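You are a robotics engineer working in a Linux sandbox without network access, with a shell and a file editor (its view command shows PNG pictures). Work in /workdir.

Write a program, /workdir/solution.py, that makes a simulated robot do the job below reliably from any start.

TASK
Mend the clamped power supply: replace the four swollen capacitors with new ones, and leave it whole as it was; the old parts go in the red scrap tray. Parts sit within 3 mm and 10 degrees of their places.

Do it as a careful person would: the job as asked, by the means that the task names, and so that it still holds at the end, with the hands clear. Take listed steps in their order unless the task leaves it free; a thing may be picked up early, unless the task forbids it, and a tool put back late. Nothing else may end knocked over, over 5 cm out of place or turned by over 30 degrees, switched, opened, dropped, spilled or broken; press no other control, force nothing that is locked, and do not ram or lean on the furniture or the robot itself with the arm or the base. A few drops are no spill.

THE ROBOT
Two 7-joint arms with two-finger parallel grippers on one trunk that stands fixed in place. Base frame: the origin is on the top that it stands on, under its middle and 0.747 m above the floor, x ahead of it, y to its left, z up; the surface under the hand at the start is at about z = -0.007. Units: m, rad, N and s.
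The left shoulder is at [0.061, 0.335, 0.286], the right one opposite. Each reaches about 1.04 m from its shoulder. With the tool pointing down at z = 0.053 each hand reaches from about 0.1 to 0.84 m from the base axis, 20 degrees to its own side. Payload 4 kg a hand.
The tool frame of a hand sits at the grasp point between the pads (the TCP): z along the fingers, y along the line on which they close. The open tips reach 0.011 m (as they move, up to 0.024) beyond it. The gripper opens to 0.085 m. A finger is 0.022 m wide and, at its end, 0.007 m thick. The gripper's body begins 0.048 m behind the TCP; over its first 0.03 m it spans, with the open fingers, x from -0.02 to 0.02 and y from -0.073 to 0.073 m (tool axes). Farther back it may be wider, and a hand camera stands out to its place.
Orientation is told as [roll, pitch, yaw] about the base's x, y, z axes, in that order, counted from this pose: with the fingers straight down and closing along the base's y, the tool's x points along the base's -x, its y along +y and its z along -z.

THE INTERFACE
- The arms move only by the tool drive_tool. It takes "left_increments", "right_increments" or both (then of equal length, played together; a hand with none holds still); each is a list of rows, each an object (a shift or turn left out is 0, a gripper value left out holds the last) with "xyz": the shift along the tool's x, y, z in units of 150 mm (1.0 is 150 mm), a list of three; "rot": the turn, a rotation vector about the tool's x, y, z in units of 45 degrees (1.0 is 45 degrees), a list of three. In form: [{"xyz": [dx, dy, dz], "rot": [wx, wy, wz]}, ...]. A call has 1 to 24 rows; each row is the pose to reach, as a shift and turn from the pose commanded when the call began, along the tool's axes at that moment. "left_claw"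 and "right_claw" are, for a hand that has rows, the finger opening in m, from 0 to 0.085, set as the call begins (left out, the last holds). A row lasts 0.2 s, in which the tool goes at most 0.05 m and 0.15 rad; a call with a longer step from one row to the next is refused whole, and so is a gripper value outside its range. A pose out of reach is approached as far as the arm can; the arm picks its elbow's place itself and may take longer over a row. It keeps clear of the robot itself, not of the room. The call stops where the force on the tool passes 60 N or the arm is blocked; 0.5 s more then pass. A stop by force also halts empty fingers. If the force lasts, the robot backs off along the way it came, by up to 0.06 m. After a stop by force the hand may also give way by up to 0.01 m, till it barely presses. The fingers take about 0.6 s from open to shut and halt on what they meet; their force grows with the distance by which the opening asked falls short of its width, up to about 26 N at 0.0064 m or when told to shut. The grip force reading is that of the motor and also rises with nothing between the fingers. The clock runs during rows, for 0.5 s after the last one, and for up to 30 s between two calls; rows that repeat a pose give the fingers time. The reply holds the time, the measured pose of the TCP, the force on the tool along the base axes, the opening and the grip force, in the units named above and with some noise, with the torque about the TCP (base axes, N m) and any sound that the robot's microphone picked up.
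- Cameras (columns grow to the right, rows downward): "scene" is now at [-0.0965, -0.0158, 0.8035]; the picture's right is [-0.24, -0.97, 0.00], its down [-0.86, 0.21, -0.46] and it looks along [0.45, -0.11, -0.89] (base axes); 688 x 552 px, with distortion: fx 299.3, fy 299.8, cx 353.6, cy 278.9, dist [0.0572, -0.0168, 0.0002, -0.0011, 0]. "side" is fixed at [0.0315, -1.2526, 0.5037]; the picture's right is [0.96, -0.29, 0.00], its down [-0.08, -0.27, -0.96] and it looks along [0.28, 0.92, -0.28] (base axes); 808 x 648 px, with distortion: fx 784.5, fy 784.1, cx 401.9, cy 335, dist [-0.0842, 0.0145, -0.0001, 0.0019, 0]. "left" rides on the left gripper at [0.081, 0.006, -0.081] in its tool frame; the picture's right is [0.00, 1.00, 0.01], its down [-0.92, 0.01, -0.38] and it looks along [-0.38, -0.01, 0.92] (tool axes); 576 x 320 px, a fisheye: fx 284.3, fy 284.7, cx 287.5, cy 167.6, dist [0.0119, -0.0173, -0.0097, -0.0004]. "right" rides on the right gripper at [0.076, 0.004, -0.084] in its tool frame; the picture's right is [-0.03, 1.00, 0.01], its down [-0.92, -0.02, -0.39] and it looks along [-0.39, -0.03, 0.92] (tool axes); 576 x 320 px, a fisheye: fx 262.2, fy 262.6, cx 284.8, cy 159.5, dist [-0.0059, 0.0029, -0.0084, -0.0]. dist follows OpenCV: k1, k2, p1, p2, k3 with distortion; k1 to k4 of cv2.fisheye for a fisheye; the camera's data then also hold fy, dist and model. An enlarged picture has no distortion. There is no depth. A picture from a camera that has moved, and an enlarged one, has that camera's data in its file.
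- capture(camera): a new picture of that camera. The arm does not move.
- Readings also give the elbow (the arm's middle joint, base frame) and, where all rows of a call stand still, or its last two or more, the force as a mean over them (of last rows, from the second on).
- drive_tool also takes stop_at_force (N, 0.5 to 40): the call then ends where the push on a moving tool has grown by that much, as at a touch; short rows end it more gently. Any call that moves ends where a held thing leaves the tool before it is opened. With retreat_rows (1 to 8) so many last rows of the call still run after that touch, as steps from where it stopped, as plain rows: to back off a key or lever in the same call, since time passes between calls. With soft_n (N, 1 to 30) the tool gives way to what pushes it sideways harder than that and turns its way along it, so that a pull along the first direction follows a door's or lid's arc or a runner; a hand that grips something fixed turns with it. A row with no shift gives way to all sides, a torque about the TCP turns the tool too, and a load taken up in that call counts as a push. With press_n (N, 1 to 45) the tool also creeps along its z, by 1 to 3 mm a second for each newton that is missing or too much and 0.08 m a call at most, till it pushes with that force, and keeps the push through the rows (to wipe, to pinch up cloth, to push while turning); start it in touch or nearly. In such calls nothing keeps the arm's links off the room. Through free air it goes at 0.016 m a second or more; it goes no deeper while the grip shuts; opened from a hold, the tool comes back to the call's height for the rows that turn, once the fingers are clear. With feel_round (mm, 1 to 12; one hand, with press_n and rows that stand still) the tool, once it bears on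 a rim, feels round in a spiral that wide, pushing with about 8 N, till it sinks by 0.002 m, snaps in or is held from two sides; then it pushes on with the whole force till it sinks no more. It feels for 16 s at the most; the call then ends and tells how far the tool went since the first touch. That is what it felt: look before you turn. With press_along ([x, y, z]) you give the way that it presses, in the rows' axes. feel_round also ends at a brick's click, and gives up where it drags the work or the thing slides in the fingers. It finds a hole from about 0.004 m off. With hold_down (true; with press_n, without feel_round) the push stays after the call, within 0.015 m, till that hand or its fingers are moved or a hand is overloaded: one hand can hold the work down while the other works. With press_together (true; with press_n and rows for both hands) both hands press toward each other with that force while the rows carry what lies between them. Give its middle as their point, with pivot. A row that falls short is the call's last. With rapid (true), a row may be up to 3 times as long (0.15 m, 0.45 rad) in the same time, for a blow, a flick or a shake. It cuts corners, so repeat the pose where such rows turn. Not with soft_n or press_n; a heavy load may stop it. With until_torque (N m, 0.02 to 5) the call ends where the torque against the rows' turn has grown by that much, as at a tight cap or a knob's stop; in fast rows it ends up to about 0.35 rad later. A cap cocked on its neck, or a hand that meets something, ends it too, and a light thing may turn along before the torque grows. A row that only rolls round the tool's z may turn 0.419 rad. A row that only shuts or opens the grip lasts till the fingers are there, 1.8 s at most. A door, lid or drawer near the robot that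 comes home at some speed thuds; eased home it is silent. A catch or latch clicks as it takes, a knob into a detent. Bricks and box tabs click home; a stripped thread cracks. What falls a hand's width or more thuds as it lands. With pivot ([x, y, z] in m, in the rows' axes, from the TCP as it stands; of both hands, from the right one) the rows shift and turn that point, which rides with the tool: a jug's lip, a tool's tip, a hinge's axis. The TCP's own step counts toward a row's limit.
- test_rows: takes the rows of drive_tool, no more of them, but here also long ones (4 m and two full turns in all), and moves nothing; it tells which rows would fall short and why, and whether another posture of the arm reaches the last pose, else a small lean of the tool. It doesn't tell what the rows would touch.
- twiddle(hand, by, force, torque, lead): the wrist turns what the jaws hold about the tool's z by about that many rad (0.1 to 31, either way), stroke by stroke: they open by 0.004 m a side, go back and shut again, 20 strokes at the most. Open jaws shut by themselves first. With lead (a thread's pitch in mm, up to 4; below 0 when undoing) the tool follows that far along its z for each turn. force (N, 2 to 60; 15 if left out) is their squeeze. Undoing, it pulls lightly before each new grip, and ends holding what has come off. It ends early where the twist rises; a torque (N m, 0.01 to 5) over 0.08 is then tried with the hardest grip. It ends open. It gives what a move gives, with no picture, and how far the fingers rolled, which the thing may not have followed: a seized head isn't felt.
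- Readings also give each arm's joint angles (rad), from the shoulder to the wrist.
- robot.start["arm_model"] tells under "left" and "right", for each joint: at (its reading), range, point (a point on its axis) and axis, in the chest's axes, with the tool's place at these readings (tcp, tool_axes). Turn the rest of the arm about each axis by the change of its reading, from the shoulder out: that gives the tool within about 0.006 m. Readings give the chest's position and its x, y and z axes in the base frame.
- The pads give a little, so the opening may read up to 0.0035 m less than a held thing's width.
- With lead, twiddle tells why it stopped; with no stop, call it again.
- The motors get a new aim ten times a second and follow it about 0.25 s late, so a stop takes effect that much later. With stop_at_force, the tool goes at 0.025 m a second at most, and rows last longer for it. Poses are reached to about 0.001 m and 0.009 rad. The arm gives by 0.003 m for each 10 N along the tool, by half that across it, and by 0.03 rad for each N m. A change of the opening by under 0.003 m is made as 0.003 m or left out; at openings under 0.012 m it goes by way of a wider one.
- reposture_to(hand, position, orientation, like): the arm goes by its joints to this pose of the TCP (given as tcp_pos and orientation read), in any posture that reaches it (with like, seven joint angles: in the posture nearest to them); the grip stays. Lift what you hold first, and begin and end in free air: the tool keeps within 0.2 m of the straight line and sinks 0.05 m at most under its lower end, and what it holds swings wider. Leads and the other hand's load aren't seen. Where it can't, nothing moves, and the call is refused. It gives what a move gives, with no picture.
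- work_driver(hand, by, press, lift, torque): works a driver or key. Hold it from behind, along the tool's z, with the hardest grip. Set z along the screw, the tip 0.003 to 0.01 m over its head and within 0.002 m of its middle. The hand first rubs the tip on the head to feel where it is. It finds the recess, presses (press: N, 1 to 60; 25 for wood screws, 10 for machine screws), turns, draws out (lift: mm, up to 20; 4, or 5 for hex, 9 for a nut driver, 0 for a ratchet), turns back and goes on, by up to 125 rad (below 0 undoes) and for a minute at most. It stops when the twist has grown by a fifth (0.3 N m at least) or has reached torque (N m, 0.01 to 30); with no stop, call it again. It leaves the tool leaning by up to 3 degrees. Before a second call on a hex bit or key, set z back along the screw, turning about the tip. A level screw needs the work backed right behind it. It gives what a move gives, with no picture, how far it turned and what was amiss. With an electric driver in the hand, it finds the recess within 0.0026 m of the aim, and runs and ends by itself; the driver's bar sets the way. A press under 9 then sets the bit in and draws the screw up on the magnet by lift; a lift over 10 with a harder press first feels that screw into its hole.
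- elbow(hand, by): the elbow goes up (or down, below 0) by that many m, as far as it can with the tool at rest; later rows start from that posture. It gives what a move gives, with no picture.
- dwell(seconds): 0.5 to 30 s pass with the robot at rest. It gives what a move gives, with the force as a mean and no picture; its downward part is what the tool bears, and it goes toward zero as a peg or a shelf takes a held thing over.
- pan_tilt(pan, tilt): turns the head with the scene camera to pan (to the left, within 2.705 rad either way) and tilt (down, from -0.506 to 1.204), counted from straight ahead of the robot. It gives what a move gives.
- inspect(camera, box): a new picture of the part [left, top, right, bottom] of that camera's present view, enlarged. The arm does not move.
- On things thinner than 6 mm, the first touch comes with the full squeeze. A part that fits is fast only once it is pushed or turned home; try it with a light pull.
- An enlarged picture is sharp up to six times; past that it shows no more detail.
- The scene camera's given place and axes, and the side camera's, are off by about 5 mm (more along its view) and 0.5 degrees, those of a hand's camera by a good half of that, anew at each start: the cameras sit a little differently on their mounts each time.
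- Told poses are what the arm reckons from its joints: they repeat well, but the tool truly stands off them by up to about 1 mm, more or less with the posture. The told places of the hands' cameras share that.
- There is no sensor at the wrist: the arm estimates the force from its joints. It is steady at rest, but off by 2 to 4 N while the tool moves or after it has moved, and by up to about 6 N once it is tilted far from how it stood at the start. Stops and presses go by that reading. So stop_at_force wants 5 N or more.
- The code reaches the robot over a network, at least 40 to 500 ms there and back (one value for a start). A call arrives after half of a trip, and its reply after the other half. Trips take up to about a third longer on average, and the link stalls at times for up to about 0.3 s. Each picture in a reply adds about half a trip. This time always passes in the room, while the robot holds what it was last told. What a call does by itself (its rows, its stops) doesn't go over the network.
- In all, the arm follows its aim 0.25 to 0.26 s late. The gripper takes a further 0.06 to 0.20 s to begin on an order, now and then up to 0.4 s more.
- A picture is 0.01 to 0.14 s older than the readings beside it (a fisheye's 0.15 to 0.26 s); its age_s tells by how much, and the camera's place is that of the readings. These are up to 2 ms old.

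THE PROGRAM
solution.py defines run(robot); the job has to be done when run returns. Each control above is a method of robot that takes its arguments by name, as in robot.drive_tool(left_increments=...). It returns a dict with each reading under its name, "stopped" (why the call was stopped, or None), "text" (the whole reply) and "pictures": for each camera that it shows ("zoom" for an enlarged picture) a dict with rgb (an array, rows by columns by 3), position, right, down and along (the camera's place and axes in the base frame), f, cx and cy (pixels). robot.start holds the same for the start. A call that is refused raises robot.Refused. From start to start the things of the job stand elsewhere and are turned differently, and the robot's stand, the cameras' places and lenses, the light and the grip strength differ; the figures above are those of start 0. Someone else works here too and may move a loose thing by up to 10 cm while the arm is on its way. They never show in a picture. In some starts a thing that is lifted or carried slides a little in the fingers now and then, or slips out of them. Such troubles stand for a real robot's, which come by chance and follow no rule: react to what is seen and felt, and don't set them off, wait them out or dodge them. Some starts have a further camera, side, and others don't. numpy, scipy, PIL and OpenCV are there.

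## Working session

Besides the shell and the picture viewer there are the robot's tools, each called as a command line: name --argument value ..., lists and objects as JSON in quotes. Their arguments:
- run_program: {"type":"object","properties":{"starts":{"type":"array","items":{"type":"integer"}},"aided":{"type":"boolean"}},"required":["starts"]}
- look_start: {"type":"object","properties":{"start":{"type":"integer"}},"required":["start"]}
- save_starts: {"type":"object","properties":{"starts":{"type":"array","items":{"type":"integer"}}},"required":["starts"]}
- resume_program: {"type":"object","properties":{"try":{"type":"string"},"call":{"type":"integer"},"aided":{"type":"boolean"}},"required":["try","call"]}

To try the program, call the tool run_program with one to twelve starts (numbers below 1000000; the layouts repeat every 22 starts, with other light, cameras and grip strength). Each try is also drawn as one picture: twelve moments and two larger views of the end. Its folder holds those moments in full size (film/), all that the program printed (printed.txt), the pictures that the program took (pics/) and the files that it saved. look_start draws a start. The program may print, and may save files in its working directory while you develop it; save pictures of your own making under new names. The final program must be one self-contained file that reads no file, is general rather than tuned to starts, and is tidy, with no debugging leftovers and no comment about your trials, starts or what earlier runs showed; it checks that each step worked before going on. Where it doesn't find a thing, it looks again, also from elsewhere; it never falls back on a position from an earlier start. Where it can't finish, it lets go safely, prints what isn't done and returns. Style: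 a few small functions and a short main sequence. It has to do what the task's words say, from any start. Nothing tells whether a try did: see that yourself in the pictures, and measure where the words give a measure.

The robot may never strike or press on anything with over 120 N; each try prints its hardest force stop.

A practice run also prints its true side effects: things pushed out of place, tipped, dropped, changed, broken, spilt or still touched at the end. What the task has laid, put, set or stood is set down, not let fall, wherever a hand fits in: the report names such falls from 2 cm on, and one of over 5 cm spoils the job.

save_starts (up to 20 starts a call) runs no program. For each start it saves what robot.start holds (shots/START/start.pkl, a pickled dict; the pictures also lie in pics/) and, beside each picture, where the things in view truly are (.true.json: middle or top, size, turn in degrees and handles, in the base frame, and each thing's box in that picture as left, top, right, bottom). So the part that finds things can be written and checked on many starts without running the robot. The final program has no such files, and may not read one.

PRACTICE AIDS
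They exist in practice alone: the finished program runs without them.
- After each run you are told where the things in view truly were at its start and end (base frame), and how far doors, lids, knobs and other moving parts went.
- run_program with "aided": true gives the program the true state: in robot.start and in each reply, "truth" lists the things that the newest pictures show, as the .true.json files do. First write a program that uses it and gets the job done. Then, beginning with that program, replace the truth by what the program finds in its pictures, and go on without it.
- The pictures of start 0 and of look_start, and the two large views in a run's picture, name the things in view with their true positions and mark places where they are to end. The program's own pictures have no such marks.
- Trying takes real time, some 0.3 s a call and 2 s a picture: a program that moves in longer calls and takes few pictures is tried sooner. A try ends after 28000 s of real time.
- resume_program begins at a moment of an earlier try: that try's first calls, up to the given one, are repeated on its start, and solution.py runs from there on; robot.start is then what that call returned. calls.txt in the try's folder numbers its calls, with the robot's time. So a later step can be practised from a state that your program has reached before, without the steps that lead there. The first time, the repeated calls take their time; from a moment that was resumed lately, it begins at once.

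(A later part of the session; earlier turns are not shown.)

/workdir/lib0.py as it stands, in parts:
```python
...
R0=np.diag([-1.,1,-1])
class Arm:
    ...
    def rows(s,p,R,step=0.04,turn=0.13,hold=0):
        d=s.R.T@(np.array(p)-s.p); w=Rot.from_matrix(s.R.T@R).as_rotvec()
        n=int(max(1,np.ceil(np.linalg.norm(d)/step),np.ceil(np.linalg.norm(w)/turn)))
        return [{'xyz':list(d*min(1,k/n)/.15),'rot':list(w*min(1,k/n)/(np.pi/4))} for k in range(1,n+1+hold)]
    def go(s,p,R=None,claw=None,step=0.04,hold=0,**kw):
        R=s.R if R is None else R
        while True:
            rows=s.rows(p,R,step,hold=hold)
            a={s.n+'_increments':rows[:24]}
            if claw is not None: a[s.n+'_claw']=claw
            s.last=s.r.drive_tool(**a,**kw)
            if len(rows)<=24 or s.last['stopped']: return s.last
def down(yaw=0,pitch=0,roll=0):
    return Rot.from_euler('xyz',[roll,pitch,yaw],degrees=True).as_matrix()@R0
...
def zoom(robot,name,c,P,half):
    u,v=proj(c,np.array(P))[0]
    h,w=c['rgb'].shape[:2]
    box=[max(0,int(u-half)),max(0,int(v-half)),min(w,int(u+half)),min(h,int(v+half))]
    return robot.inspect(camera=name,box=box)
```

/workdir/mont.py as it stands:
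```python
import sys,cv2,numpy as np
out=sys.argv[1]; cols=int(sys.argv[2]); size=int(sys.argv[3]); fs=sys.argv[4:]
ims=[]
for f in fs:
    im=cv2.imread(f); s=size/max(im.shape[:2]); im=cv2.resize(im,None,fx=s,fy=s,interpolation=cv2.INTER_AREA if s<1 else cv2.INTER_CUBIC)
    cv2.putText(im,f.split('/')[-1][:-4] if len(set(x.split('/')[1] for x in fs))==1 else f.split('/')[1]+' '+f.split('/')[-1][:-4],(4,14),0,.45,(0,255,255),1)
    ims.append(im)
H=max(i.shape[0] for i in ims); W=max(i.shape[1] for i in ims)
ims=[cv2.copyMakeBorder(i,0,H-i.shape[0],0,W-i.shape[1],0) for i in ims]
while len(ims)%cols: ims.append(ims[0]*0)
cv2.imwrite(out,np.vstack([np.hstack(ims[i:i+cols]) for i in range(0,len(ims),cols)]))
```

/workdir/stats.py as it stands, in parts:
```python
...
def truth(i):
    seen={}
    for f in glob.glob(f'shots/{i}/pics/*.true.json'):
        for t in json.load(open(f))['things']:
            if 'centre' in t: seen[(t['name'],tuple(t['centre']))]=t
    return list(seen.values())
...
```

View /workdir/v/a.png

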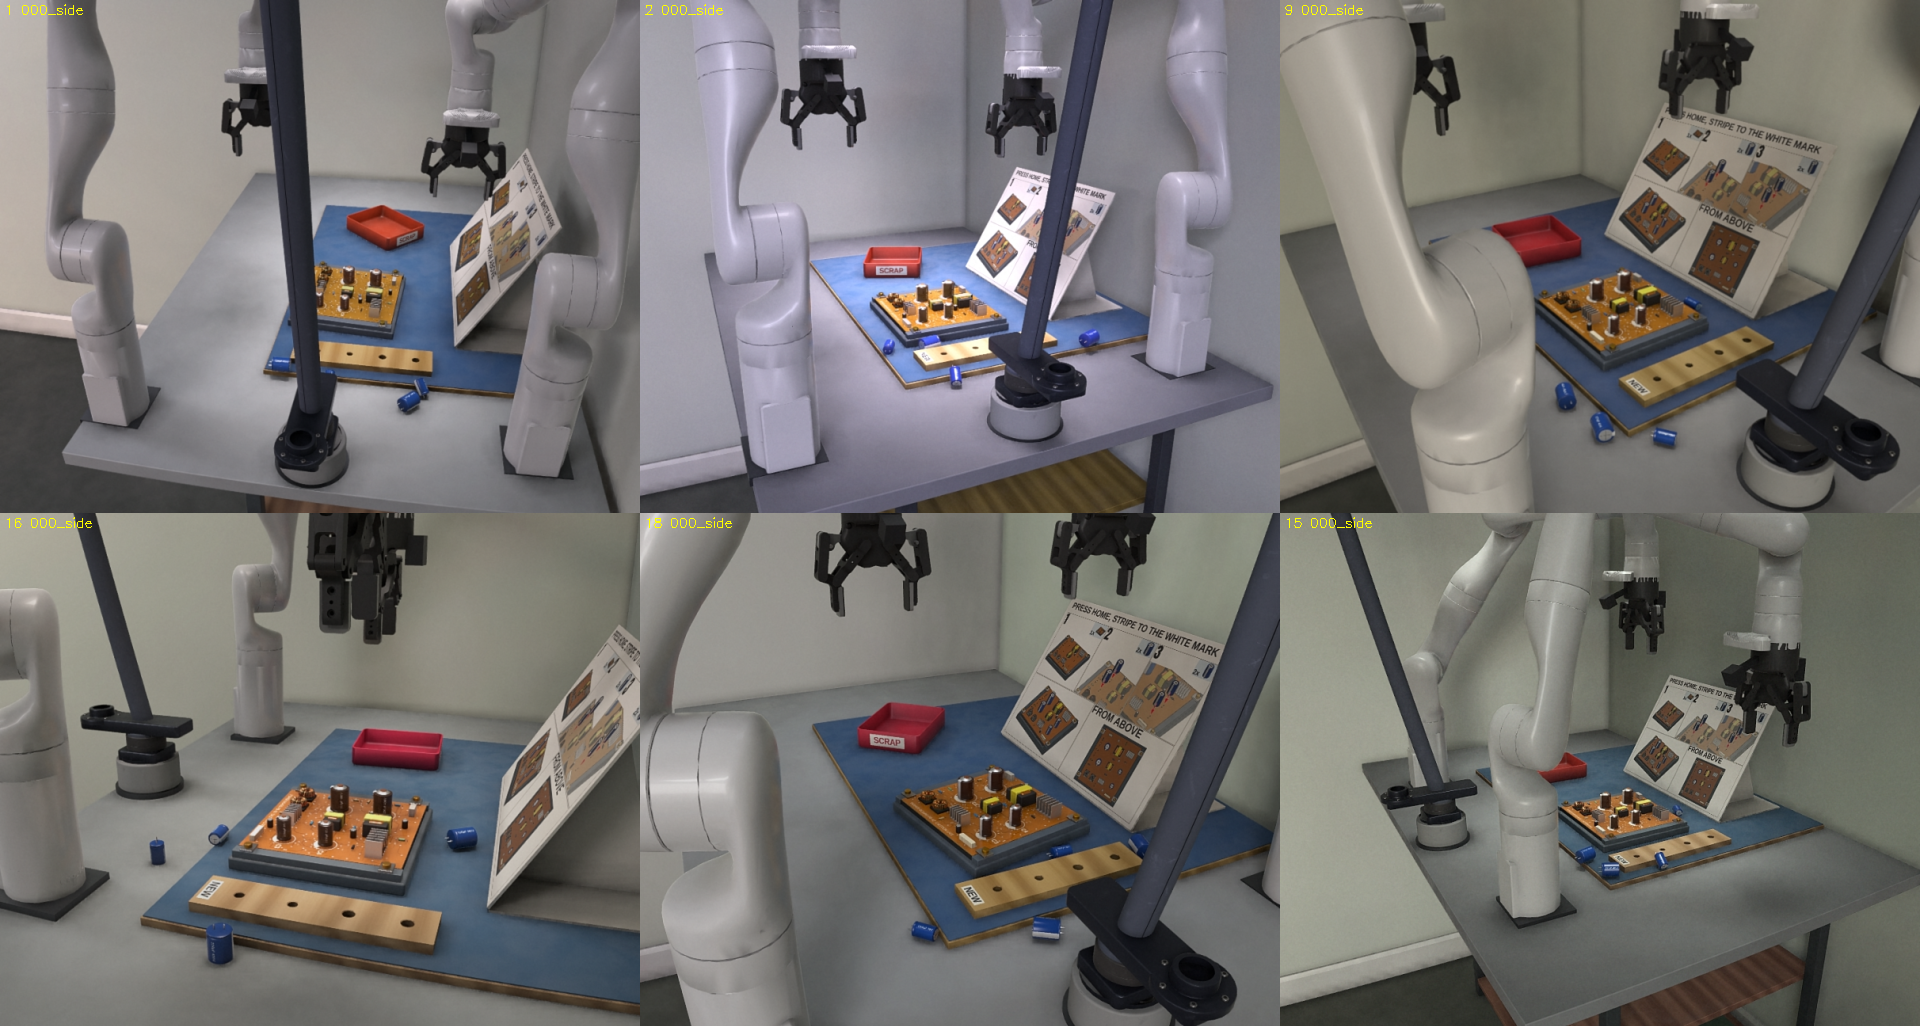

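```bash
cd /workdir; cat >> lib0.py <<'E'
def show(tag,a):
    r=a.last;n=a.n
    extra={k:v for k,v in r.items() if not k.startswith(('left','right','chest','head','stopped in')) and k not in('text','truth','pictures','time')}
    print(tag,r['time'],r[n+'_tcp_pos'],r[n+'_orientation'],r[n+'_wrist_force'],r[n+'_grip_width'],r[n+'_grip_force'],extra)
def frame(x,z):
    x=np.array(x,float);z=np.array(z,float);z/=np.linalg.norm(z);x=x-z*(x@z);x/=np.linalg.norm(x)
    return np.column_stack([x,np.cross(z,x),z])
E
cat lib0.py > solution.py; cat >> solution.py <<'E'
def run(robot):
    B=Arm(robot,'left'); A=Arm(robot,'right')
    a=np.array([.454,-.891,0]); P=np.array([.47,-.31,.001])-.011*a
    D=frame(-a,[0,0,-1])
    A.go(P+[0,0,.1],D,claw=.03); show('above',A)
    A.go(P+[0,0,.03],D); show('near',A)
    A.go(P+[0,0,.01],D,step=.004,stop_at_force=6); show('touch',A)
    A.go(A.p+[0,0,.003],D);
    A.go(A.p,D,claw=0,hold=1); show('grip',A)
    c=robot.capture(camera='right')['pictures']['right']; zoom(robot,'right',c,P,70)
    A.go(P+[0,0,.12],D); show('up',A)
    H=np.array([.33,0,.15]); a=np.array([0,1,1])/2**.5
    DA=frame(-a,[0,1,-1])
    A.go(H-DA[:,2]*.016,DA); show('hand',A); print(A.last['right_joint angles'],A.last['right_elbow'])
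    top=H+a*(.002+.0246)
    for k,ang in enumerate((0,90,170,-90,-170,-45)):
        DB=frame([-1,0,0],-a)@Rot.from_euler('z',ang,degrees=True).as_matrix()
        if k==3: B.go(top+a*.06,frame([-1,0,0],-a))
        B.go(top+a*.06,DB,claw=.035); show(f'B pre {ang}',B); print(B.last['left_joint angles'],B.last['left_elbow'])
        t=robot.test_rows(left_increments=B.rows(top+a*.010,DB)); print(t)
        B.go(top+a*.010,DB,step=.015); show('B in',B); print(top+a*.010)
        c=robot.capture(camera='left')['pictures']['left']; zoom(robot,'left',c,top,70)
        if k<5: B.go(top+a*.06,DB)
    B.go(B.p,DB,claw=0,hold=1); show('B grip',B); A.last=B.last; show('A',A)
    c=robot.capture(camera='scene')['pictures']['scene']; zoom(robot,'scene',c,top,90)
    A.go(A.p,DA,claw=.035,hold=1); show('A open',A)
    A.go(A.p-a*.03-DA[:,2]*.03,DA); show('A back',A)
    c=robot.capture(camera='left')['pictures']['left']; zoom(robot,'left',c,top,70)
    B.go(top+[0,.05,.03],down(0)); show('B',B)
    c=robot.capture(camera='left')['pictures']['left']; r=zoom(robot,'left',c,B.p-[0,0,.02],60)
    print([t for t in r['truth'] if 'new' in t['name']])
    t=robot.test_rows(left_increments=[{'xyz':[-1,0,0]},{'xyz':[-8,0,0]}]); print(t)
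    t=robot.test_rows(left_increments=[{'rot':[0,0,3]},{'rot':[0,0,6]}]); print(t)
    t=robot.test_rows(left_increments=[{'xyz':[0,-1.5,0]}]); print(t)
    t=robot.test_rows(left_increments=[{'xyz':[1.7,-.4,0]}]); print(t)
E
```

```text
(no output)
```

run_program --starts '[0]' --aided true

```text
start 0: the program ran to its end; ended at 64 s after 59 calls; force stops 0; side effects: none; picture: runs/005_start0/film.png
truly, at the start (base frame, m): new capacitor middle [0.476, 0.014, 0.015], turned 108.0 degrees; new capacitor middle [0.264, -0.302, 0.015], turned 77.0 degrees; new capacitor middle [0.47, -0.31, 0.001], turned -63.0 degrees; new capacitor middle [0.558, -0.245, 0.012], turned 155.0 degrees; swollen capacitor middle [0.347, -0.043, 0.041], turned -84.0 degrees; swollen capacitor middle [0.4, -0.037, 0.041], turned -84.0 degrees; swollen capacitor middle [0.32, -0.145, 0.039], turned -84.0 degrees; swollen capacitor middle [0.368, -0.14, 0.039], turned -84.0 degrees; red scrap tray top [0.34, 0.264, 0.008], turned 99.0 degrees; capacitor leaflet middle [0.62, 0.027, 0.127], turned -84.0 degrees; blue job board middle [0.464, 0.058, 0.004], turned -84.0 degrees; red scrap tray middle [0.34, 0.264, 0.022], turned 99.0 degrees; clamped power supply middle [0.362, -0.083, 0.026], turned -84.0 degrees
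truly, at the end (base frame, m): new capacitor middle [0.476, 0.015, 0.015], turned 97.0 degrees; new capacitor middle [0.264, -0.301, 0.015], turned 73.0 degrees; new capacitor middle [0.47, -0.31, 0.001], turned -153.0 degrees; new capacitor middle [0.557, -0.244, 0.012], turned 129.0 degrees; swollen capacitor middle [0.347, -0.043, 0.041], turned -84.0 degrees; swollen capacitor middle [0.4, -0.037, 0.041], turned -84.0 degrees; swollen capacitor middle [0.32, -0.145, 0.039], turned -84.0 degrees; swollen capacitor middle [0.368, -0.14, 0.039], turned -84.0 degrees; red scrap tray top [0.34, 0.264, 0.008], turned 99.0 degrees; clamped power supply middle [0.362, -0.083, 0.026], turned -84.0 degrees; blue job board middle [0.464, 0.058, 0.004], turned -84.0 degrees; red scrap tray middle [0.34, 0.264, 0.022], turned 99.0 degrees; capacitor leaflet middle [0.62, 0.027, 0.127], turned -84.0 degrees
, 'size': [0.135, 0.139, 0.037], 'yaw': 99.0, 'tilt': 0, 'foot_top_z': [0.004, 0.041]}, {'name': 'capacitor leaflet', 'centre': [0.62, 0.027, 0.127], 'size': [0.39, 0.179, 0.247], 'yaw': -84.0, 'tilt': 0, 'foot_top_z': [0.004, 0.25]}], 'pictures': {}}
{'stopped': None, 'text': 'left hand would fall short: row 1 (row 1: the arm would meet the other arm; short by 0.169 m and 0.0 rad; another posture of the arm reaches the last pose)', 'left hand would fall short': 'row 1 (row 1: the arm would meet the other arm; short by 0.169 m and 0.0 rad; another posture of the arm reaches the last pose)', 'truth': [{'name': 'new capacitor', 'centre': [0.476, 0.015, 0.015], 'size': [0.023, 0.023, 0.035], 'yaw': 97.0, 'tilt': 90, 'foot_top_z': [0.003, 0.028]}, {'name': 'new capacitor', 'centre': [0.264, -0.301, 0.015], 'size': [0.023, 0.023, 0.035], 'yaw': 73.0, 'tilt': 90, 'foot_top_z': [0.003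, 0.028]}, {'name': 'new capacitor', 'centre': [0.47, -0.31, 0.001], 'size': [0.017, 0.017, 0.032], 'yaw': -153.0, 'tilt': 90, 'foot_top_z': [-0.008, 0.01]}, {'name': 'new capacitor', 'centre': [0.557, -0.244, 0.012], 'size': [0.017, 0.017, 0.032], 'yaw': 129.0, 'tilt': 90, 'foot_top_z': [0.003, 0.021]}, {'name': 'swollen capacitor', 'centre': [0.347, -0.043, 0.041], 'size': [0.023, 0.023, 0.038], 'yaw': -84.0, 'tilt': 0, 'foot_top_z': [0.022, 0.061]}, {'name': 'swollen capacitor', 'centre': [0.4, -0.037, 0.041], 'size': [0.023, 0.023, 0.038], 'yaw': -84.0, 'tilt': 0, 'foot_top_z': [0.022, 0.061]}, {'name': 'swollen capacitor', 'centre': [0.32, -0.145, 0.039], 'size': [0.017, 0.017, 0.034], 'yaw': -84.0, 'tilt': 0, 'foot_top_z': [0.022, 0.056]}, {'name': 'swollen capacitor', 'centre': [0.368, -0.14, 0.039], 'size': [0.017, 0.017, 0.034], 'yaw': -84.0, 'tilt': 0, 'foot_top_z': [0.022, 0.056]}, {'name': 'red scrap tray', 'top': [0.34, 0.264, 0.008], 'size': [0.129, 0.134], 'yaw': 99.0}, {'name': 'clamped power supply', 'centre': [0.362, -0.083, 0.026], 'size': [0.208, 0.195, 0.044], 'yaw': -84.0, 'tilt': 0, 'foot_top_z': [0.004, 0.048]}, {'name': 'blue job board', 'centre': [0.464, 0.058, 0.004], 'size': [0.695, 0.51, 0.022], 'yaw': -84.0, 'tilt': 0, 'foot_top_z': [-0.007, 0.015]}, {'name': 'red scrap tray', 'centre': [0.34, 0.264, 0.022], 'size': [0.135, 0.139, 0.037], 'yaw': 99.0, 'tilt': 0, 'foot_top_z': [0.004, 0.041]}, {'name': 'capacitor leaflet', 'centre': [0.62, 0.027, 0.127], 'size': [0.39, 0.179, 0.247], 'yaw': -84.0, 'tilt': 0, 'foot_top_z': [0.004, 0.25]}], 'pictures': {}}
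```

```bash
cd /workdir; sed "s/'truth'.*//" runs/005_start0/printed.txt | cut -c1-230; python3 mont.py v/a.png 5 380 runs/005_start0/pics/*zoom.png
```

```text
above 3.0 [0.465, -0.3, 0.1009] [-0.002, -0.005, -1.099] [0.0, 0.0, -1.6] 0.0301 0.1 {'stopped': None}
near 4.2 [0.4643, -0.3007, 0.034] [0.003, 0.004, -1.098] [1.1, -1.6, -0.8] 0.0301 0.1 {'stopped': None}
touch 5.8 [0.4638, -0.2998, 0.0271] [0.01, 0.005, -1.098] [0.3, -0.6, -1.2] 0.0301 0.1 {'stopped': "stopped in row 5 (right hand): the force on the tool changed by as much as was asked; the commanded pose now lies on the row's lin
grip 7.9 [0.4628, -0.3016, 0.0325] [0.0, 0.0, -1.098] [1.0, -0.8, 4.4] 0.0 16.4 {'stopped': None}
up 9.7 [0.4642, -0.2989, 0.0711] [-0.004, -0.002, -1.105] [2.8, -1.0, -1.3] 0.0 20.5 {'stopped': 'stopped in row 2 (right hand): the held thing left the tool; the commanded pose is now the measured one'}
hand 14.6 [0.3304, -0.011, 0.1619] [-0.005, -0.784, 1.576] [1.2, 0.5, -0.2] 0.0 20.8 {'stopped': None}
[1.274, 0.888, 1.464, 2.368, -1.553, 1.695, -0.545] [0.167, -0.0168, 0.5461]
B pre 0 16.7 [0.3297, 0.0611, 0.211] [-0.787, 0.001, 0.0] [1.2, -1.0, -0.5] 0.0355 0.0 {'stopped': None}
[-0.745, 0.63, -1.307, 2.292, -0.344, 0.33, 3.056] [0.2318, 0.502, 0.629]
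{'stopped': None, 'text': 'every row is in reach', 'every row is in reach': '', 
B in 18.5 [0.33, 0.0265, 0.1756] [-0.787, 0.003, -0.002] [0.6, -0.6, -0.7] 0.0355 0.0 {'stopped': None}
[0.33       0.02588011 0.17588011]
B pre 90 23.6 [0.3303, 0.0612, 0.2112] [-0.009, -0.787, -1.571] [-1.1, -1.0, -1.8] 0.0355 0.1 {'stopped': None}
[-0.688, 1.264, -1.873, 2.285, 1.208, 0.801, 3.042] [0.3601, 0.594, 0.4191]
{'stopped': None, 'text': 'every row is in reach', 'every row is in reach': '', 
B in 25.2 [0.3298, 0.0256, 0.1752] [0.0, -0.787, -1.566] [1.5, -0.5, -0.6] 0.0355 0.1 {'stopped': None}
[0.33       0.02588011 0.17588011]
B pre 170 29.1 [0.3292, 0.0615, 0.2115] [0.372, -0.707, -2.114] [0.8, -0.1, -1.0] 0.0355 0.2 {'stopped': None}
[0.003, 1.901, -2.822, 2.311, 1.447, 2.049, 3.061] [0.4591, 0.3459, 0.1519]
{'stopped': None, 'text': 'left hand would fall short: row 1, 2, 3, 4, 5, 6, 7, 8 (row 1: joint 6, 7 at its end (1 is at the shoulder); short by 0.006 m and 0.122 rad; another posture of the arm reaches the last pose)', 'left hand
B in 30.2 [0.3291, 0.0606, 0.2116] [0.373, -0.705, -2.113] [1.7, -1.0, -0.9] 0.0355 0.1 {'stopped': None}
[0.33       0.02588011 0.17588011]
B pre -90 38.9 [0.3303, 0.0608, 0.2111] [-0.01, 0.782, 1.564] [1.4, 0.0, -1.8] 0.0355 0.1 {'stopped': None}
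[-0.442, 1.635, -2.258, 2.299, 1.401, 1.379, -0.333] [0.433, 0.5239, 0.2641]
{'stopped': None, 'text': 'every row is in reach', 'every row is in reach': '', 
B in 40.5 [0.329, 0.0257, 0.1754] [0.007, 0.789, 1.573] [0.0, -0.2, -1.7] 0.0355 0.2 {'stopped': None}
[0.33       0.02588011 0.17588011]
B pre -170 45.1 [0.3299, 0.0609, 0.2108] [0.777, 0.119, 3.016] [0.4, -0.6, -2.1] 0.0355 0.0 {'stopped': None}
[-0.527, 1.539, -2.14, 2.292, 1.36, 1.21, -1.679] [0.4162, 0.5549, 0.304]
{'stopped': None, 'text': 'every row is in reach', 'every row is in reach': '', 
B in 47.0 [0.329, 0.0257, 0.1754] [0.775, 0.127, 3.011] [0.4, 0.4, -0.4] 0.0355 0.0 {'stopped': None}
[0.33       0.02588011 0.17588011]
B pre -45 52.7 [0.3306, 0.0606, 0.2102] [-0.612, 0.529, 0.613] [0.7, -0.6, -0.9] 0.0355 0.0 {'stopped': None}
[-0.398, 1.691, -2.32, 2.293, 1.407, 1.461, 0.442] [0.439, 0.5069, 0.24]
{'stopped': None, 'text': 'every row is in reach', 'every row is in reach': '', 
B in 54.6 [0.3296, 0.0259, 0.1763] [-0.618, 0.522, 0.618] [0.3, -0.8, -1.1] 0.0355 0.0 {'stopped': None}
[0.33       0.02588011 0.17588011]
B grip 56.2 [0.3298, 0.0261, 0.1764] [-0.619, 0.522, 0.611] [0.4, -1.0, -1.9] 0.0 20.5 {'stopped': None}
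A 56.2 [0.3302, -0.0113, 0.1617] [-0.004, -0.784, 1.571] [1.1, 0.5, -0.2] 0.0 21.1 {'stopped': None}
A open 57.9 [0.3302, -0.0113, 0.1617] [-0.004, -0.784, 1.571] [1.0, 0.5, -0.4] 0.0347 0.0 {'stopped': None}
A back 59.1 [0.3297, -0.0535, 0.1616] [0.005, -0.791, 1.572] [0.7, -0.5, -1.3] 0.0347 0.1 {'stopped': None}
B 62.2 [0.3296, 0.0683, 0.1996] [0.003, 0.003, -0.002] [0.4, -0.8, 0.4] 0.0 20.7 {'stopped': None}
[{'name': 'new capacitor', 'centre': [0.476, 0.015, 0.015], 'size': [0.023, 0.023, 0.035], 'yaw': 97.0, 'tilt': 90, 'foot_top_z': [0.003, 0.028]}, {'name': 'new capacitor', 'centre': [0.264, -0.301, 0.015], 'size': [0.023, 0.023, 
{'stopped': None, 'text': 'left hand would fall short: row 2 (row 2: joint 4 at its end (1 is at the shoulder); short by 0.819 m and 0.0 rad; no clear posture reaches the last pose from here)', 'left hand would fall short': 'row 2
{'stopped': None, 'text': 'left hand would fall short: row 1, 2 (row 1: joint 6, 7 at its end (1 is at the shoulder); short by 0.002 m and 0.314 rad; another posture of the arm reaches the last pose)', 'left hand would fall short'
{'stopped': None, 'text': 'left hand would fall short: row 1 (row 1: the arm would meet the other arm; short by 0.121 m and 0.0 rad; no clear posture reaches the last pose from here; it does with the tool turned by [-0.524, 0.0, 0
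{'stopped': None, 'text': 'left hand would fall short: row 1 (row 1: the arm would meet the other arm; short by 0.169 m and 0.0 rad; another posture of the arm reaches the last pose)', 'left hand would fall short': 'row 1 (row 1: 
```

View /workdir/v/a.png

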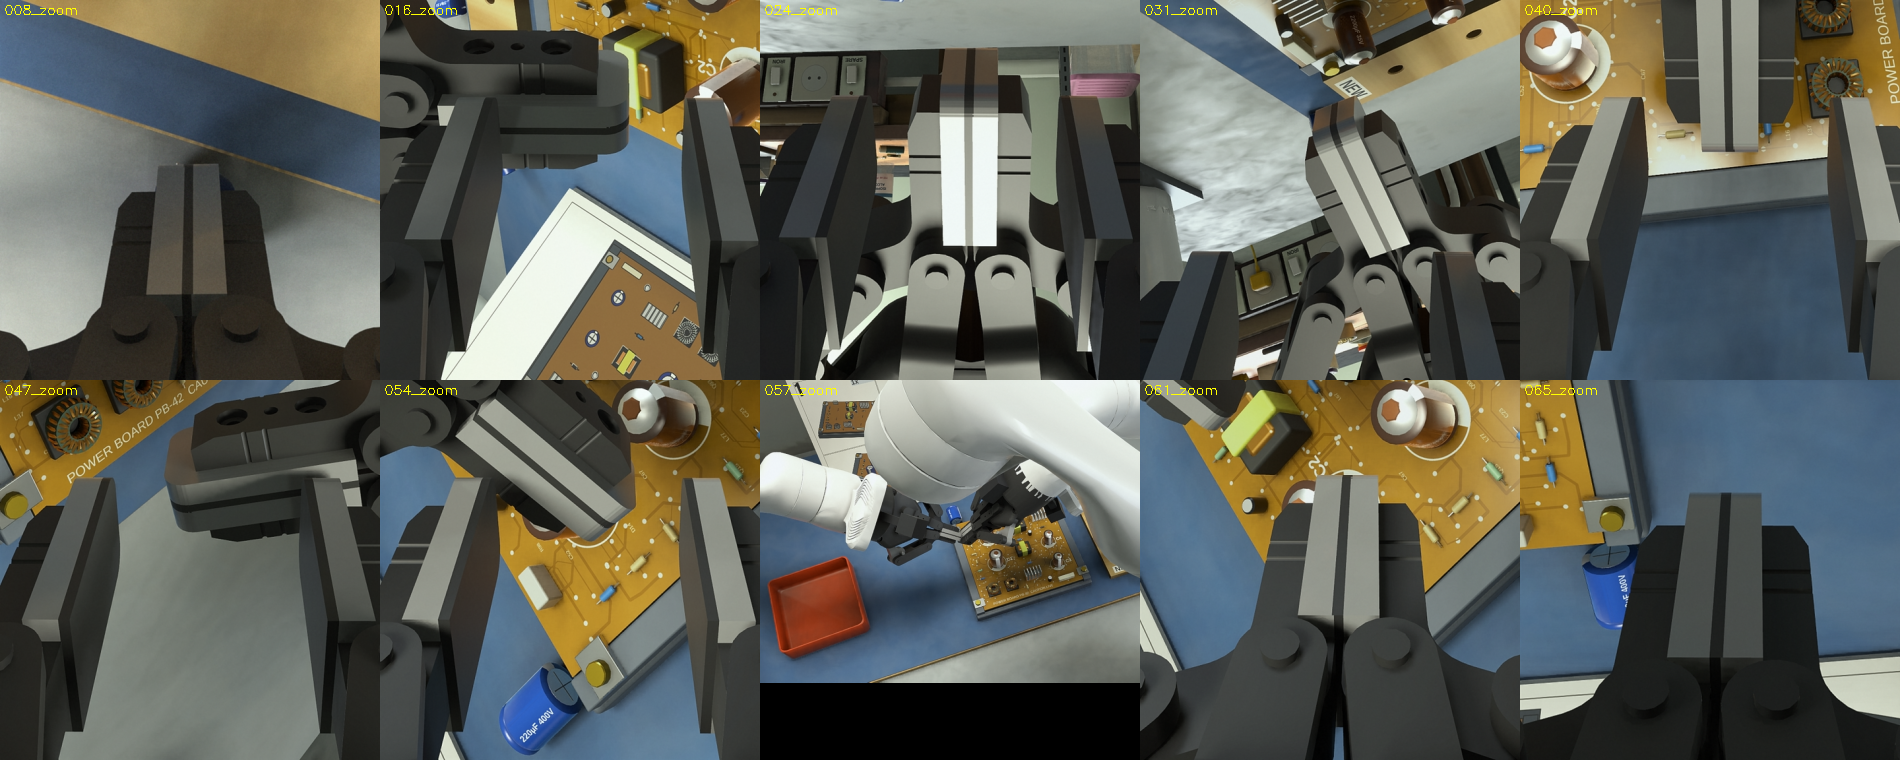

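```bash
cd /workdir
cat >> lib0.py <<'E'
def fk(m,q,chest):
    R=np.eye(3);t=np.array(chest,float);pts=[]
    for a,p,ax,v in zip(m['at'],m['point'],m['axis'],q):
        pts.append(R@p+t)
        Q=Rot.from_rotvec(np.array(ax)*(v-a)).as_matrix()
        t=t+R@(np.array(p)-Q@p);R=R@Q
    return R@m['tcp']+t,R@np.array(m['tool_axes']).T,pts
def togo(a,q):
    p,R,_=fk(a.r.start['arm_model'][a.n],q,a.r.start['chest position'])
    a.last=a.r.reposture_to(hand=a.n,position=list(p),orientation=list(Rot.from_matrix(R@R0).as_euler('xyz')),like=list(q))
    return p
E
cat lib0.py > solution.py; cat >> solution.py <<'E'
import time
def run(robot):
    L=Arm(robot,'left'); R=Arm(robot,'right')
    t0=time.time()
    for a in (L,R):
        for q in ([0,-.2,0,.8,0,1.5,0],):
            try:
                p=togo(a,q); show('park',a); print(p,a.last[a.n+'_joint angles'],time.time()-t0)
            except robot.Refused as e: print('refused',e)
    r=robot.pan_tilt(pan=-.1,tilt=1.05); print(r['pictures'].keys(),time.time()-t0)
    r=robot.capture(camera='scene'); c=r['pictures']['scene']; T=r['truth']
    out={'scene':c,'truth':T,'tiles':[],'caps':[]}
    for P in ([.25,.15,0],[.25,-.27,0],[.6,.15,0],[.6,-.27,0]):
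        out['tiles'].append(zoom(robot,'scene',c,P,85)['pictures']['zoom'])
    print(time.time()-t0)
    for t in T:
        if t['name'].startswith('new'):
            out['caps'].append(zoom(robot,'scene',c,t['centre'],45)['pictures']['zoom'])
    out['psu']=zoom(robot,'scene',c,[t for t in T if t['name'].startswith('clam')][0]['centre'],55)['pictures']['zoom']
    pickle.dump(out,open('survey.pkl','wb'))
    print(time.time()-t0)
E
```

```text
(no output)
```

run_program --starts '[1,2]' --aided true

```text
start 1: the program crashed; ended at 19 s after 12 calls; force stops 0; side effects: none; picture: runs/006_start1/film.png
truly, at the start (base frame, m): new capacitor middle [0.187, 0.089, 0.022], turned 176.0 degrees; new capacitor middle [0.137, -0.134, 0.011], turned 47.0 degrees; new capacitor middle [0.171, 0.0, 0.012], turned -180.0 degrees; new capacitor middle [0.174, -0.157, 0.012], turned -131.0 degrees; swollen capacitor middle [0.466, 0.003, 0.049], turned 176.0 degrees; swollen capacitor middle [0.462, -0.053, 0.049], turned 176.0 degrees; swollen capacitor middle [0.365, 0.049, 0.047], turned 176.0 degrees; swollen capacitor middle [0.361, -0.001, 0.047], turned 176.0 degrees; red scrap tray top [0.754, -0.053, 0.014], turned -44.0 degrees; capacitor leaflet middle [0.499, -0.306, 0.139], turned -180.0 degrees; blue job board middle [0.548, -0.148, 0.01], turned -180.0 degrees; clamped power supply middle [0.421, -0.006, 0.033], turned 176.0 degrees; red scrap tray middle [0.754, -0.053, 0.028], turned -44.0 degrees
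truly, at the end (base frame, m): new capacitor middle [0.187, 0.089, 0.022], turned 176.0 degrees; new capacitor middle [0.137, -0.134, 0.011], turned 47.0 degrees; new capacitor middle [0.171, 0.0, 0.012], turned -180.0 degrees; new capacitor middle [0.174, -0.157, 0.012], turned -131.0 degrees; swollen capacitor middle [0.466, 0.003, 0.049], turned 176.0 degrees; swollen capacitor middle [0.462, -0.053, 0.049], turned 176.0 degrees; swollen capacitor middle [0.365, 0.049, 0.047], turned 176.0 degrees; swollen capacitor middle [0.361, -0.001, 0.047], turned 176.0 degrees; red scrap tray top [0.754, -0.053, 0.014], turned -44.0 degrees
park 8.3 [0.4211, 0.3285, 0.8009] [-0.007, 1.043, 3.136] [-1.4, 2.0, -1.6] 0.085 0.1 {'stopped': None}
[0.42111953 0.32863499 0.80142397] [-0.023, -0.202, -0.012, 0.806, -0.009, 1.494, 0.007] 5.15461802482605
park 16.7 [0.4207, -0.3288, 0.8018] [-0.003, 1.041, 3.135] [1.1, -1.4, -1.7] 0.085 0.1 {'stopped': None}
[ 0.42111243 -0.32867977  0.80137148] [-0.003, -0.201, -0.003, 0.799, 0.002, 1.499, -0.003] 10.384124755859375
dict_keys([]) 11.256006240844727
14.01347827911377
Traceback (most recent call last):
  File "solution.py", line 73, in run
    out['psu']=zoom(robot,'scene',c,[t for t in T if t['name'].startswith('clam')][0]['centre'],55)['pictures']['zoom']
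                                    ~~~~~~~~~~~~~~~~~~~~~~~~~~~~~~~~~~~~~~~~~~~~~~^^^
IndexError: list index out of range

start 2: the program crashed; ended at 20 s after 12 calls; force stops 0; side effects: none; picture: runs/006_start2/film.png
truly, at the start (base frame, m): new capacitor middle [0.165, -0.224, 0.024], turned 24.0 degrees; new capacitor middle [0.259, 0.042, 0.024], turned 13.0 degrees; new capacitor middle [0.278, 0.114, 0.02], turned -117.0 degrees; new capacitor middle [0.147, 0.044, 0.016], turned -143.0 degrees; swollen capacitor middle [0.435, -0.009, 0.052], turned -180.0 degrees; swollen capacitor middle [0.436, -0.067, 0.052], turned -180.0 degrees; swollen capacitor middle [0.329, 0.03, 0.049], turned -180.0 degrees; swollen capacitor middle [0.329, -0.022, 0.049], turned -180.0 degrees; red scrap tray top [0.738, -0.05, 0.016], turned -113.0 degrees; capacitor leaflet middle [0.482, -0.307, 0.134], turned -180.0 degrees; blue job board middle [0.53, -0.145, 0.011], turned -180.0 degrees; clamped power supply middle [0.391, -0.022, 0.035], turned -180.0 degrees
truly, at the end (base frame, m): new capacitor middle [0.165, -0.224, 0.024], turned 24.0 degrees; new capacitor middle [0.259, 0.042, 0.024], turned 13.0 degrees; new capacitor middle [0.278, 0.114, 0.02], turned -117.0 degrees; new capacitor middle [0.147, 0.044, 0.016], turned -143.0 degrees; swollen capacitor middle [0.435, -0.009, 0.052], turned -180.0 degrees; swollen capacitor middle [0.436, -0.067, 0.052], turned -180.0 degrees; swollen capacitor middle [0.329, 0.03, 0.049], turned -180.0 degrees; swollen capacitor middle [0.329, -0.022, 0.049], turned -180.0 degrees; red scrap tray top [0.738, -0.05, 0.016], turned -113.0 degrees
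park 8.3 [0.4213, 0.3285, 0.8021] [-0.006, 1.04, 3.134] [-1.6, -2.3, -0.4] 0.0852 0.0 {'stopped': None}
[0.42107577 0.32869084 0.80150192] [-0.01, -0.197, -0.005, 0.796, -0.003, 1.503, 0.005] 5.049651145935059
park 16.8 [0.4214, -0.329, 0.8016] [0.002, 1.038, -3.142] [0.3, 4.8, -0.9] 0.0852 0.1 {'stopped': None}
[ 0.42105993 -0.32865894  0.80136626] [-0.003, -0.195, -0.002, 0.791, 0.0, 1.508, 0.0] 10.452936172485352
dict_keys([]) 11.378636360168457
14.382710456848145
Traceback (most recent call last):
  File "solution.py", line 73, in run
    out['psu']=zoom(robot,'scene',c,[t for t in T if t['name'].startswith('clam')][0]['centre'],55)['pictures']['zoom']
                                    ~~~~~~~~~~~~~~~~~~~~~~~~~~~~~~~~~~~~~~~~~~~~~~^^^
IndexError: list index out of range
```

```bash
cd /workdir; ls runs runs/*start2; cat runs/*start2/printed.txt
```

```text
runs:
003_start0
004_start0
005_start0
006_start1
006_start2

runs/006_start2:
calls.txt
film
film.png
pics
printed.txt
solution.py
park 8.3 [0.4213, 0.3285, 0.8021] [-0.006, 1.04, 3.134] [-1.6, -2.3, -0.4] 0.0852 0.0 {'stopped': None}
[0.42107577 0.32869084 0.80150192] [-0.01, -0.197, -0.005, 0.796, -0.003, 1.503, 0.005] 5.049651145935059
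park 16.8 [0.4214, -0.329, 0.8016] [0.002, 1.038, -3.142] [0.3, 4.8, -0.9] 0.0852 0.1 {'stopped': None}
[ 0.42105993 -0.32865894  0.80136626] [-0.003, -0.195, -0.002, 0.791, 0.0, 1.508, 0.0] 10.452936172485352
dict_keys([]) 11.378636360168457
14.382710456848145
Traceback (most recent call last):
  File "solution.py", line 73, in run
    out['psu']=zoom(robot,'scene',c,[t for t in T if t['name'].startswith('clam')][0]['centre'],55)['pictures']['zoom']
                                    ~~~~~~~~~~~~~~~~~~~~~~~~~~~~~~~~~~~~~~~~~~~~~~^^^
IndexError: list index out of range
```

```bash
cd /workdir; sed -i "s/T=r\['truth'\]/T=robot.start['truth']; print([t['name'] for t in r['truth']])/; s/show('park',a); print(p.*/pass/" solution.py; python3 mont.py v/a.png 2 688 runs/006_start*/pics/00[1-9]_scene.png
```

```text
(no output)
```

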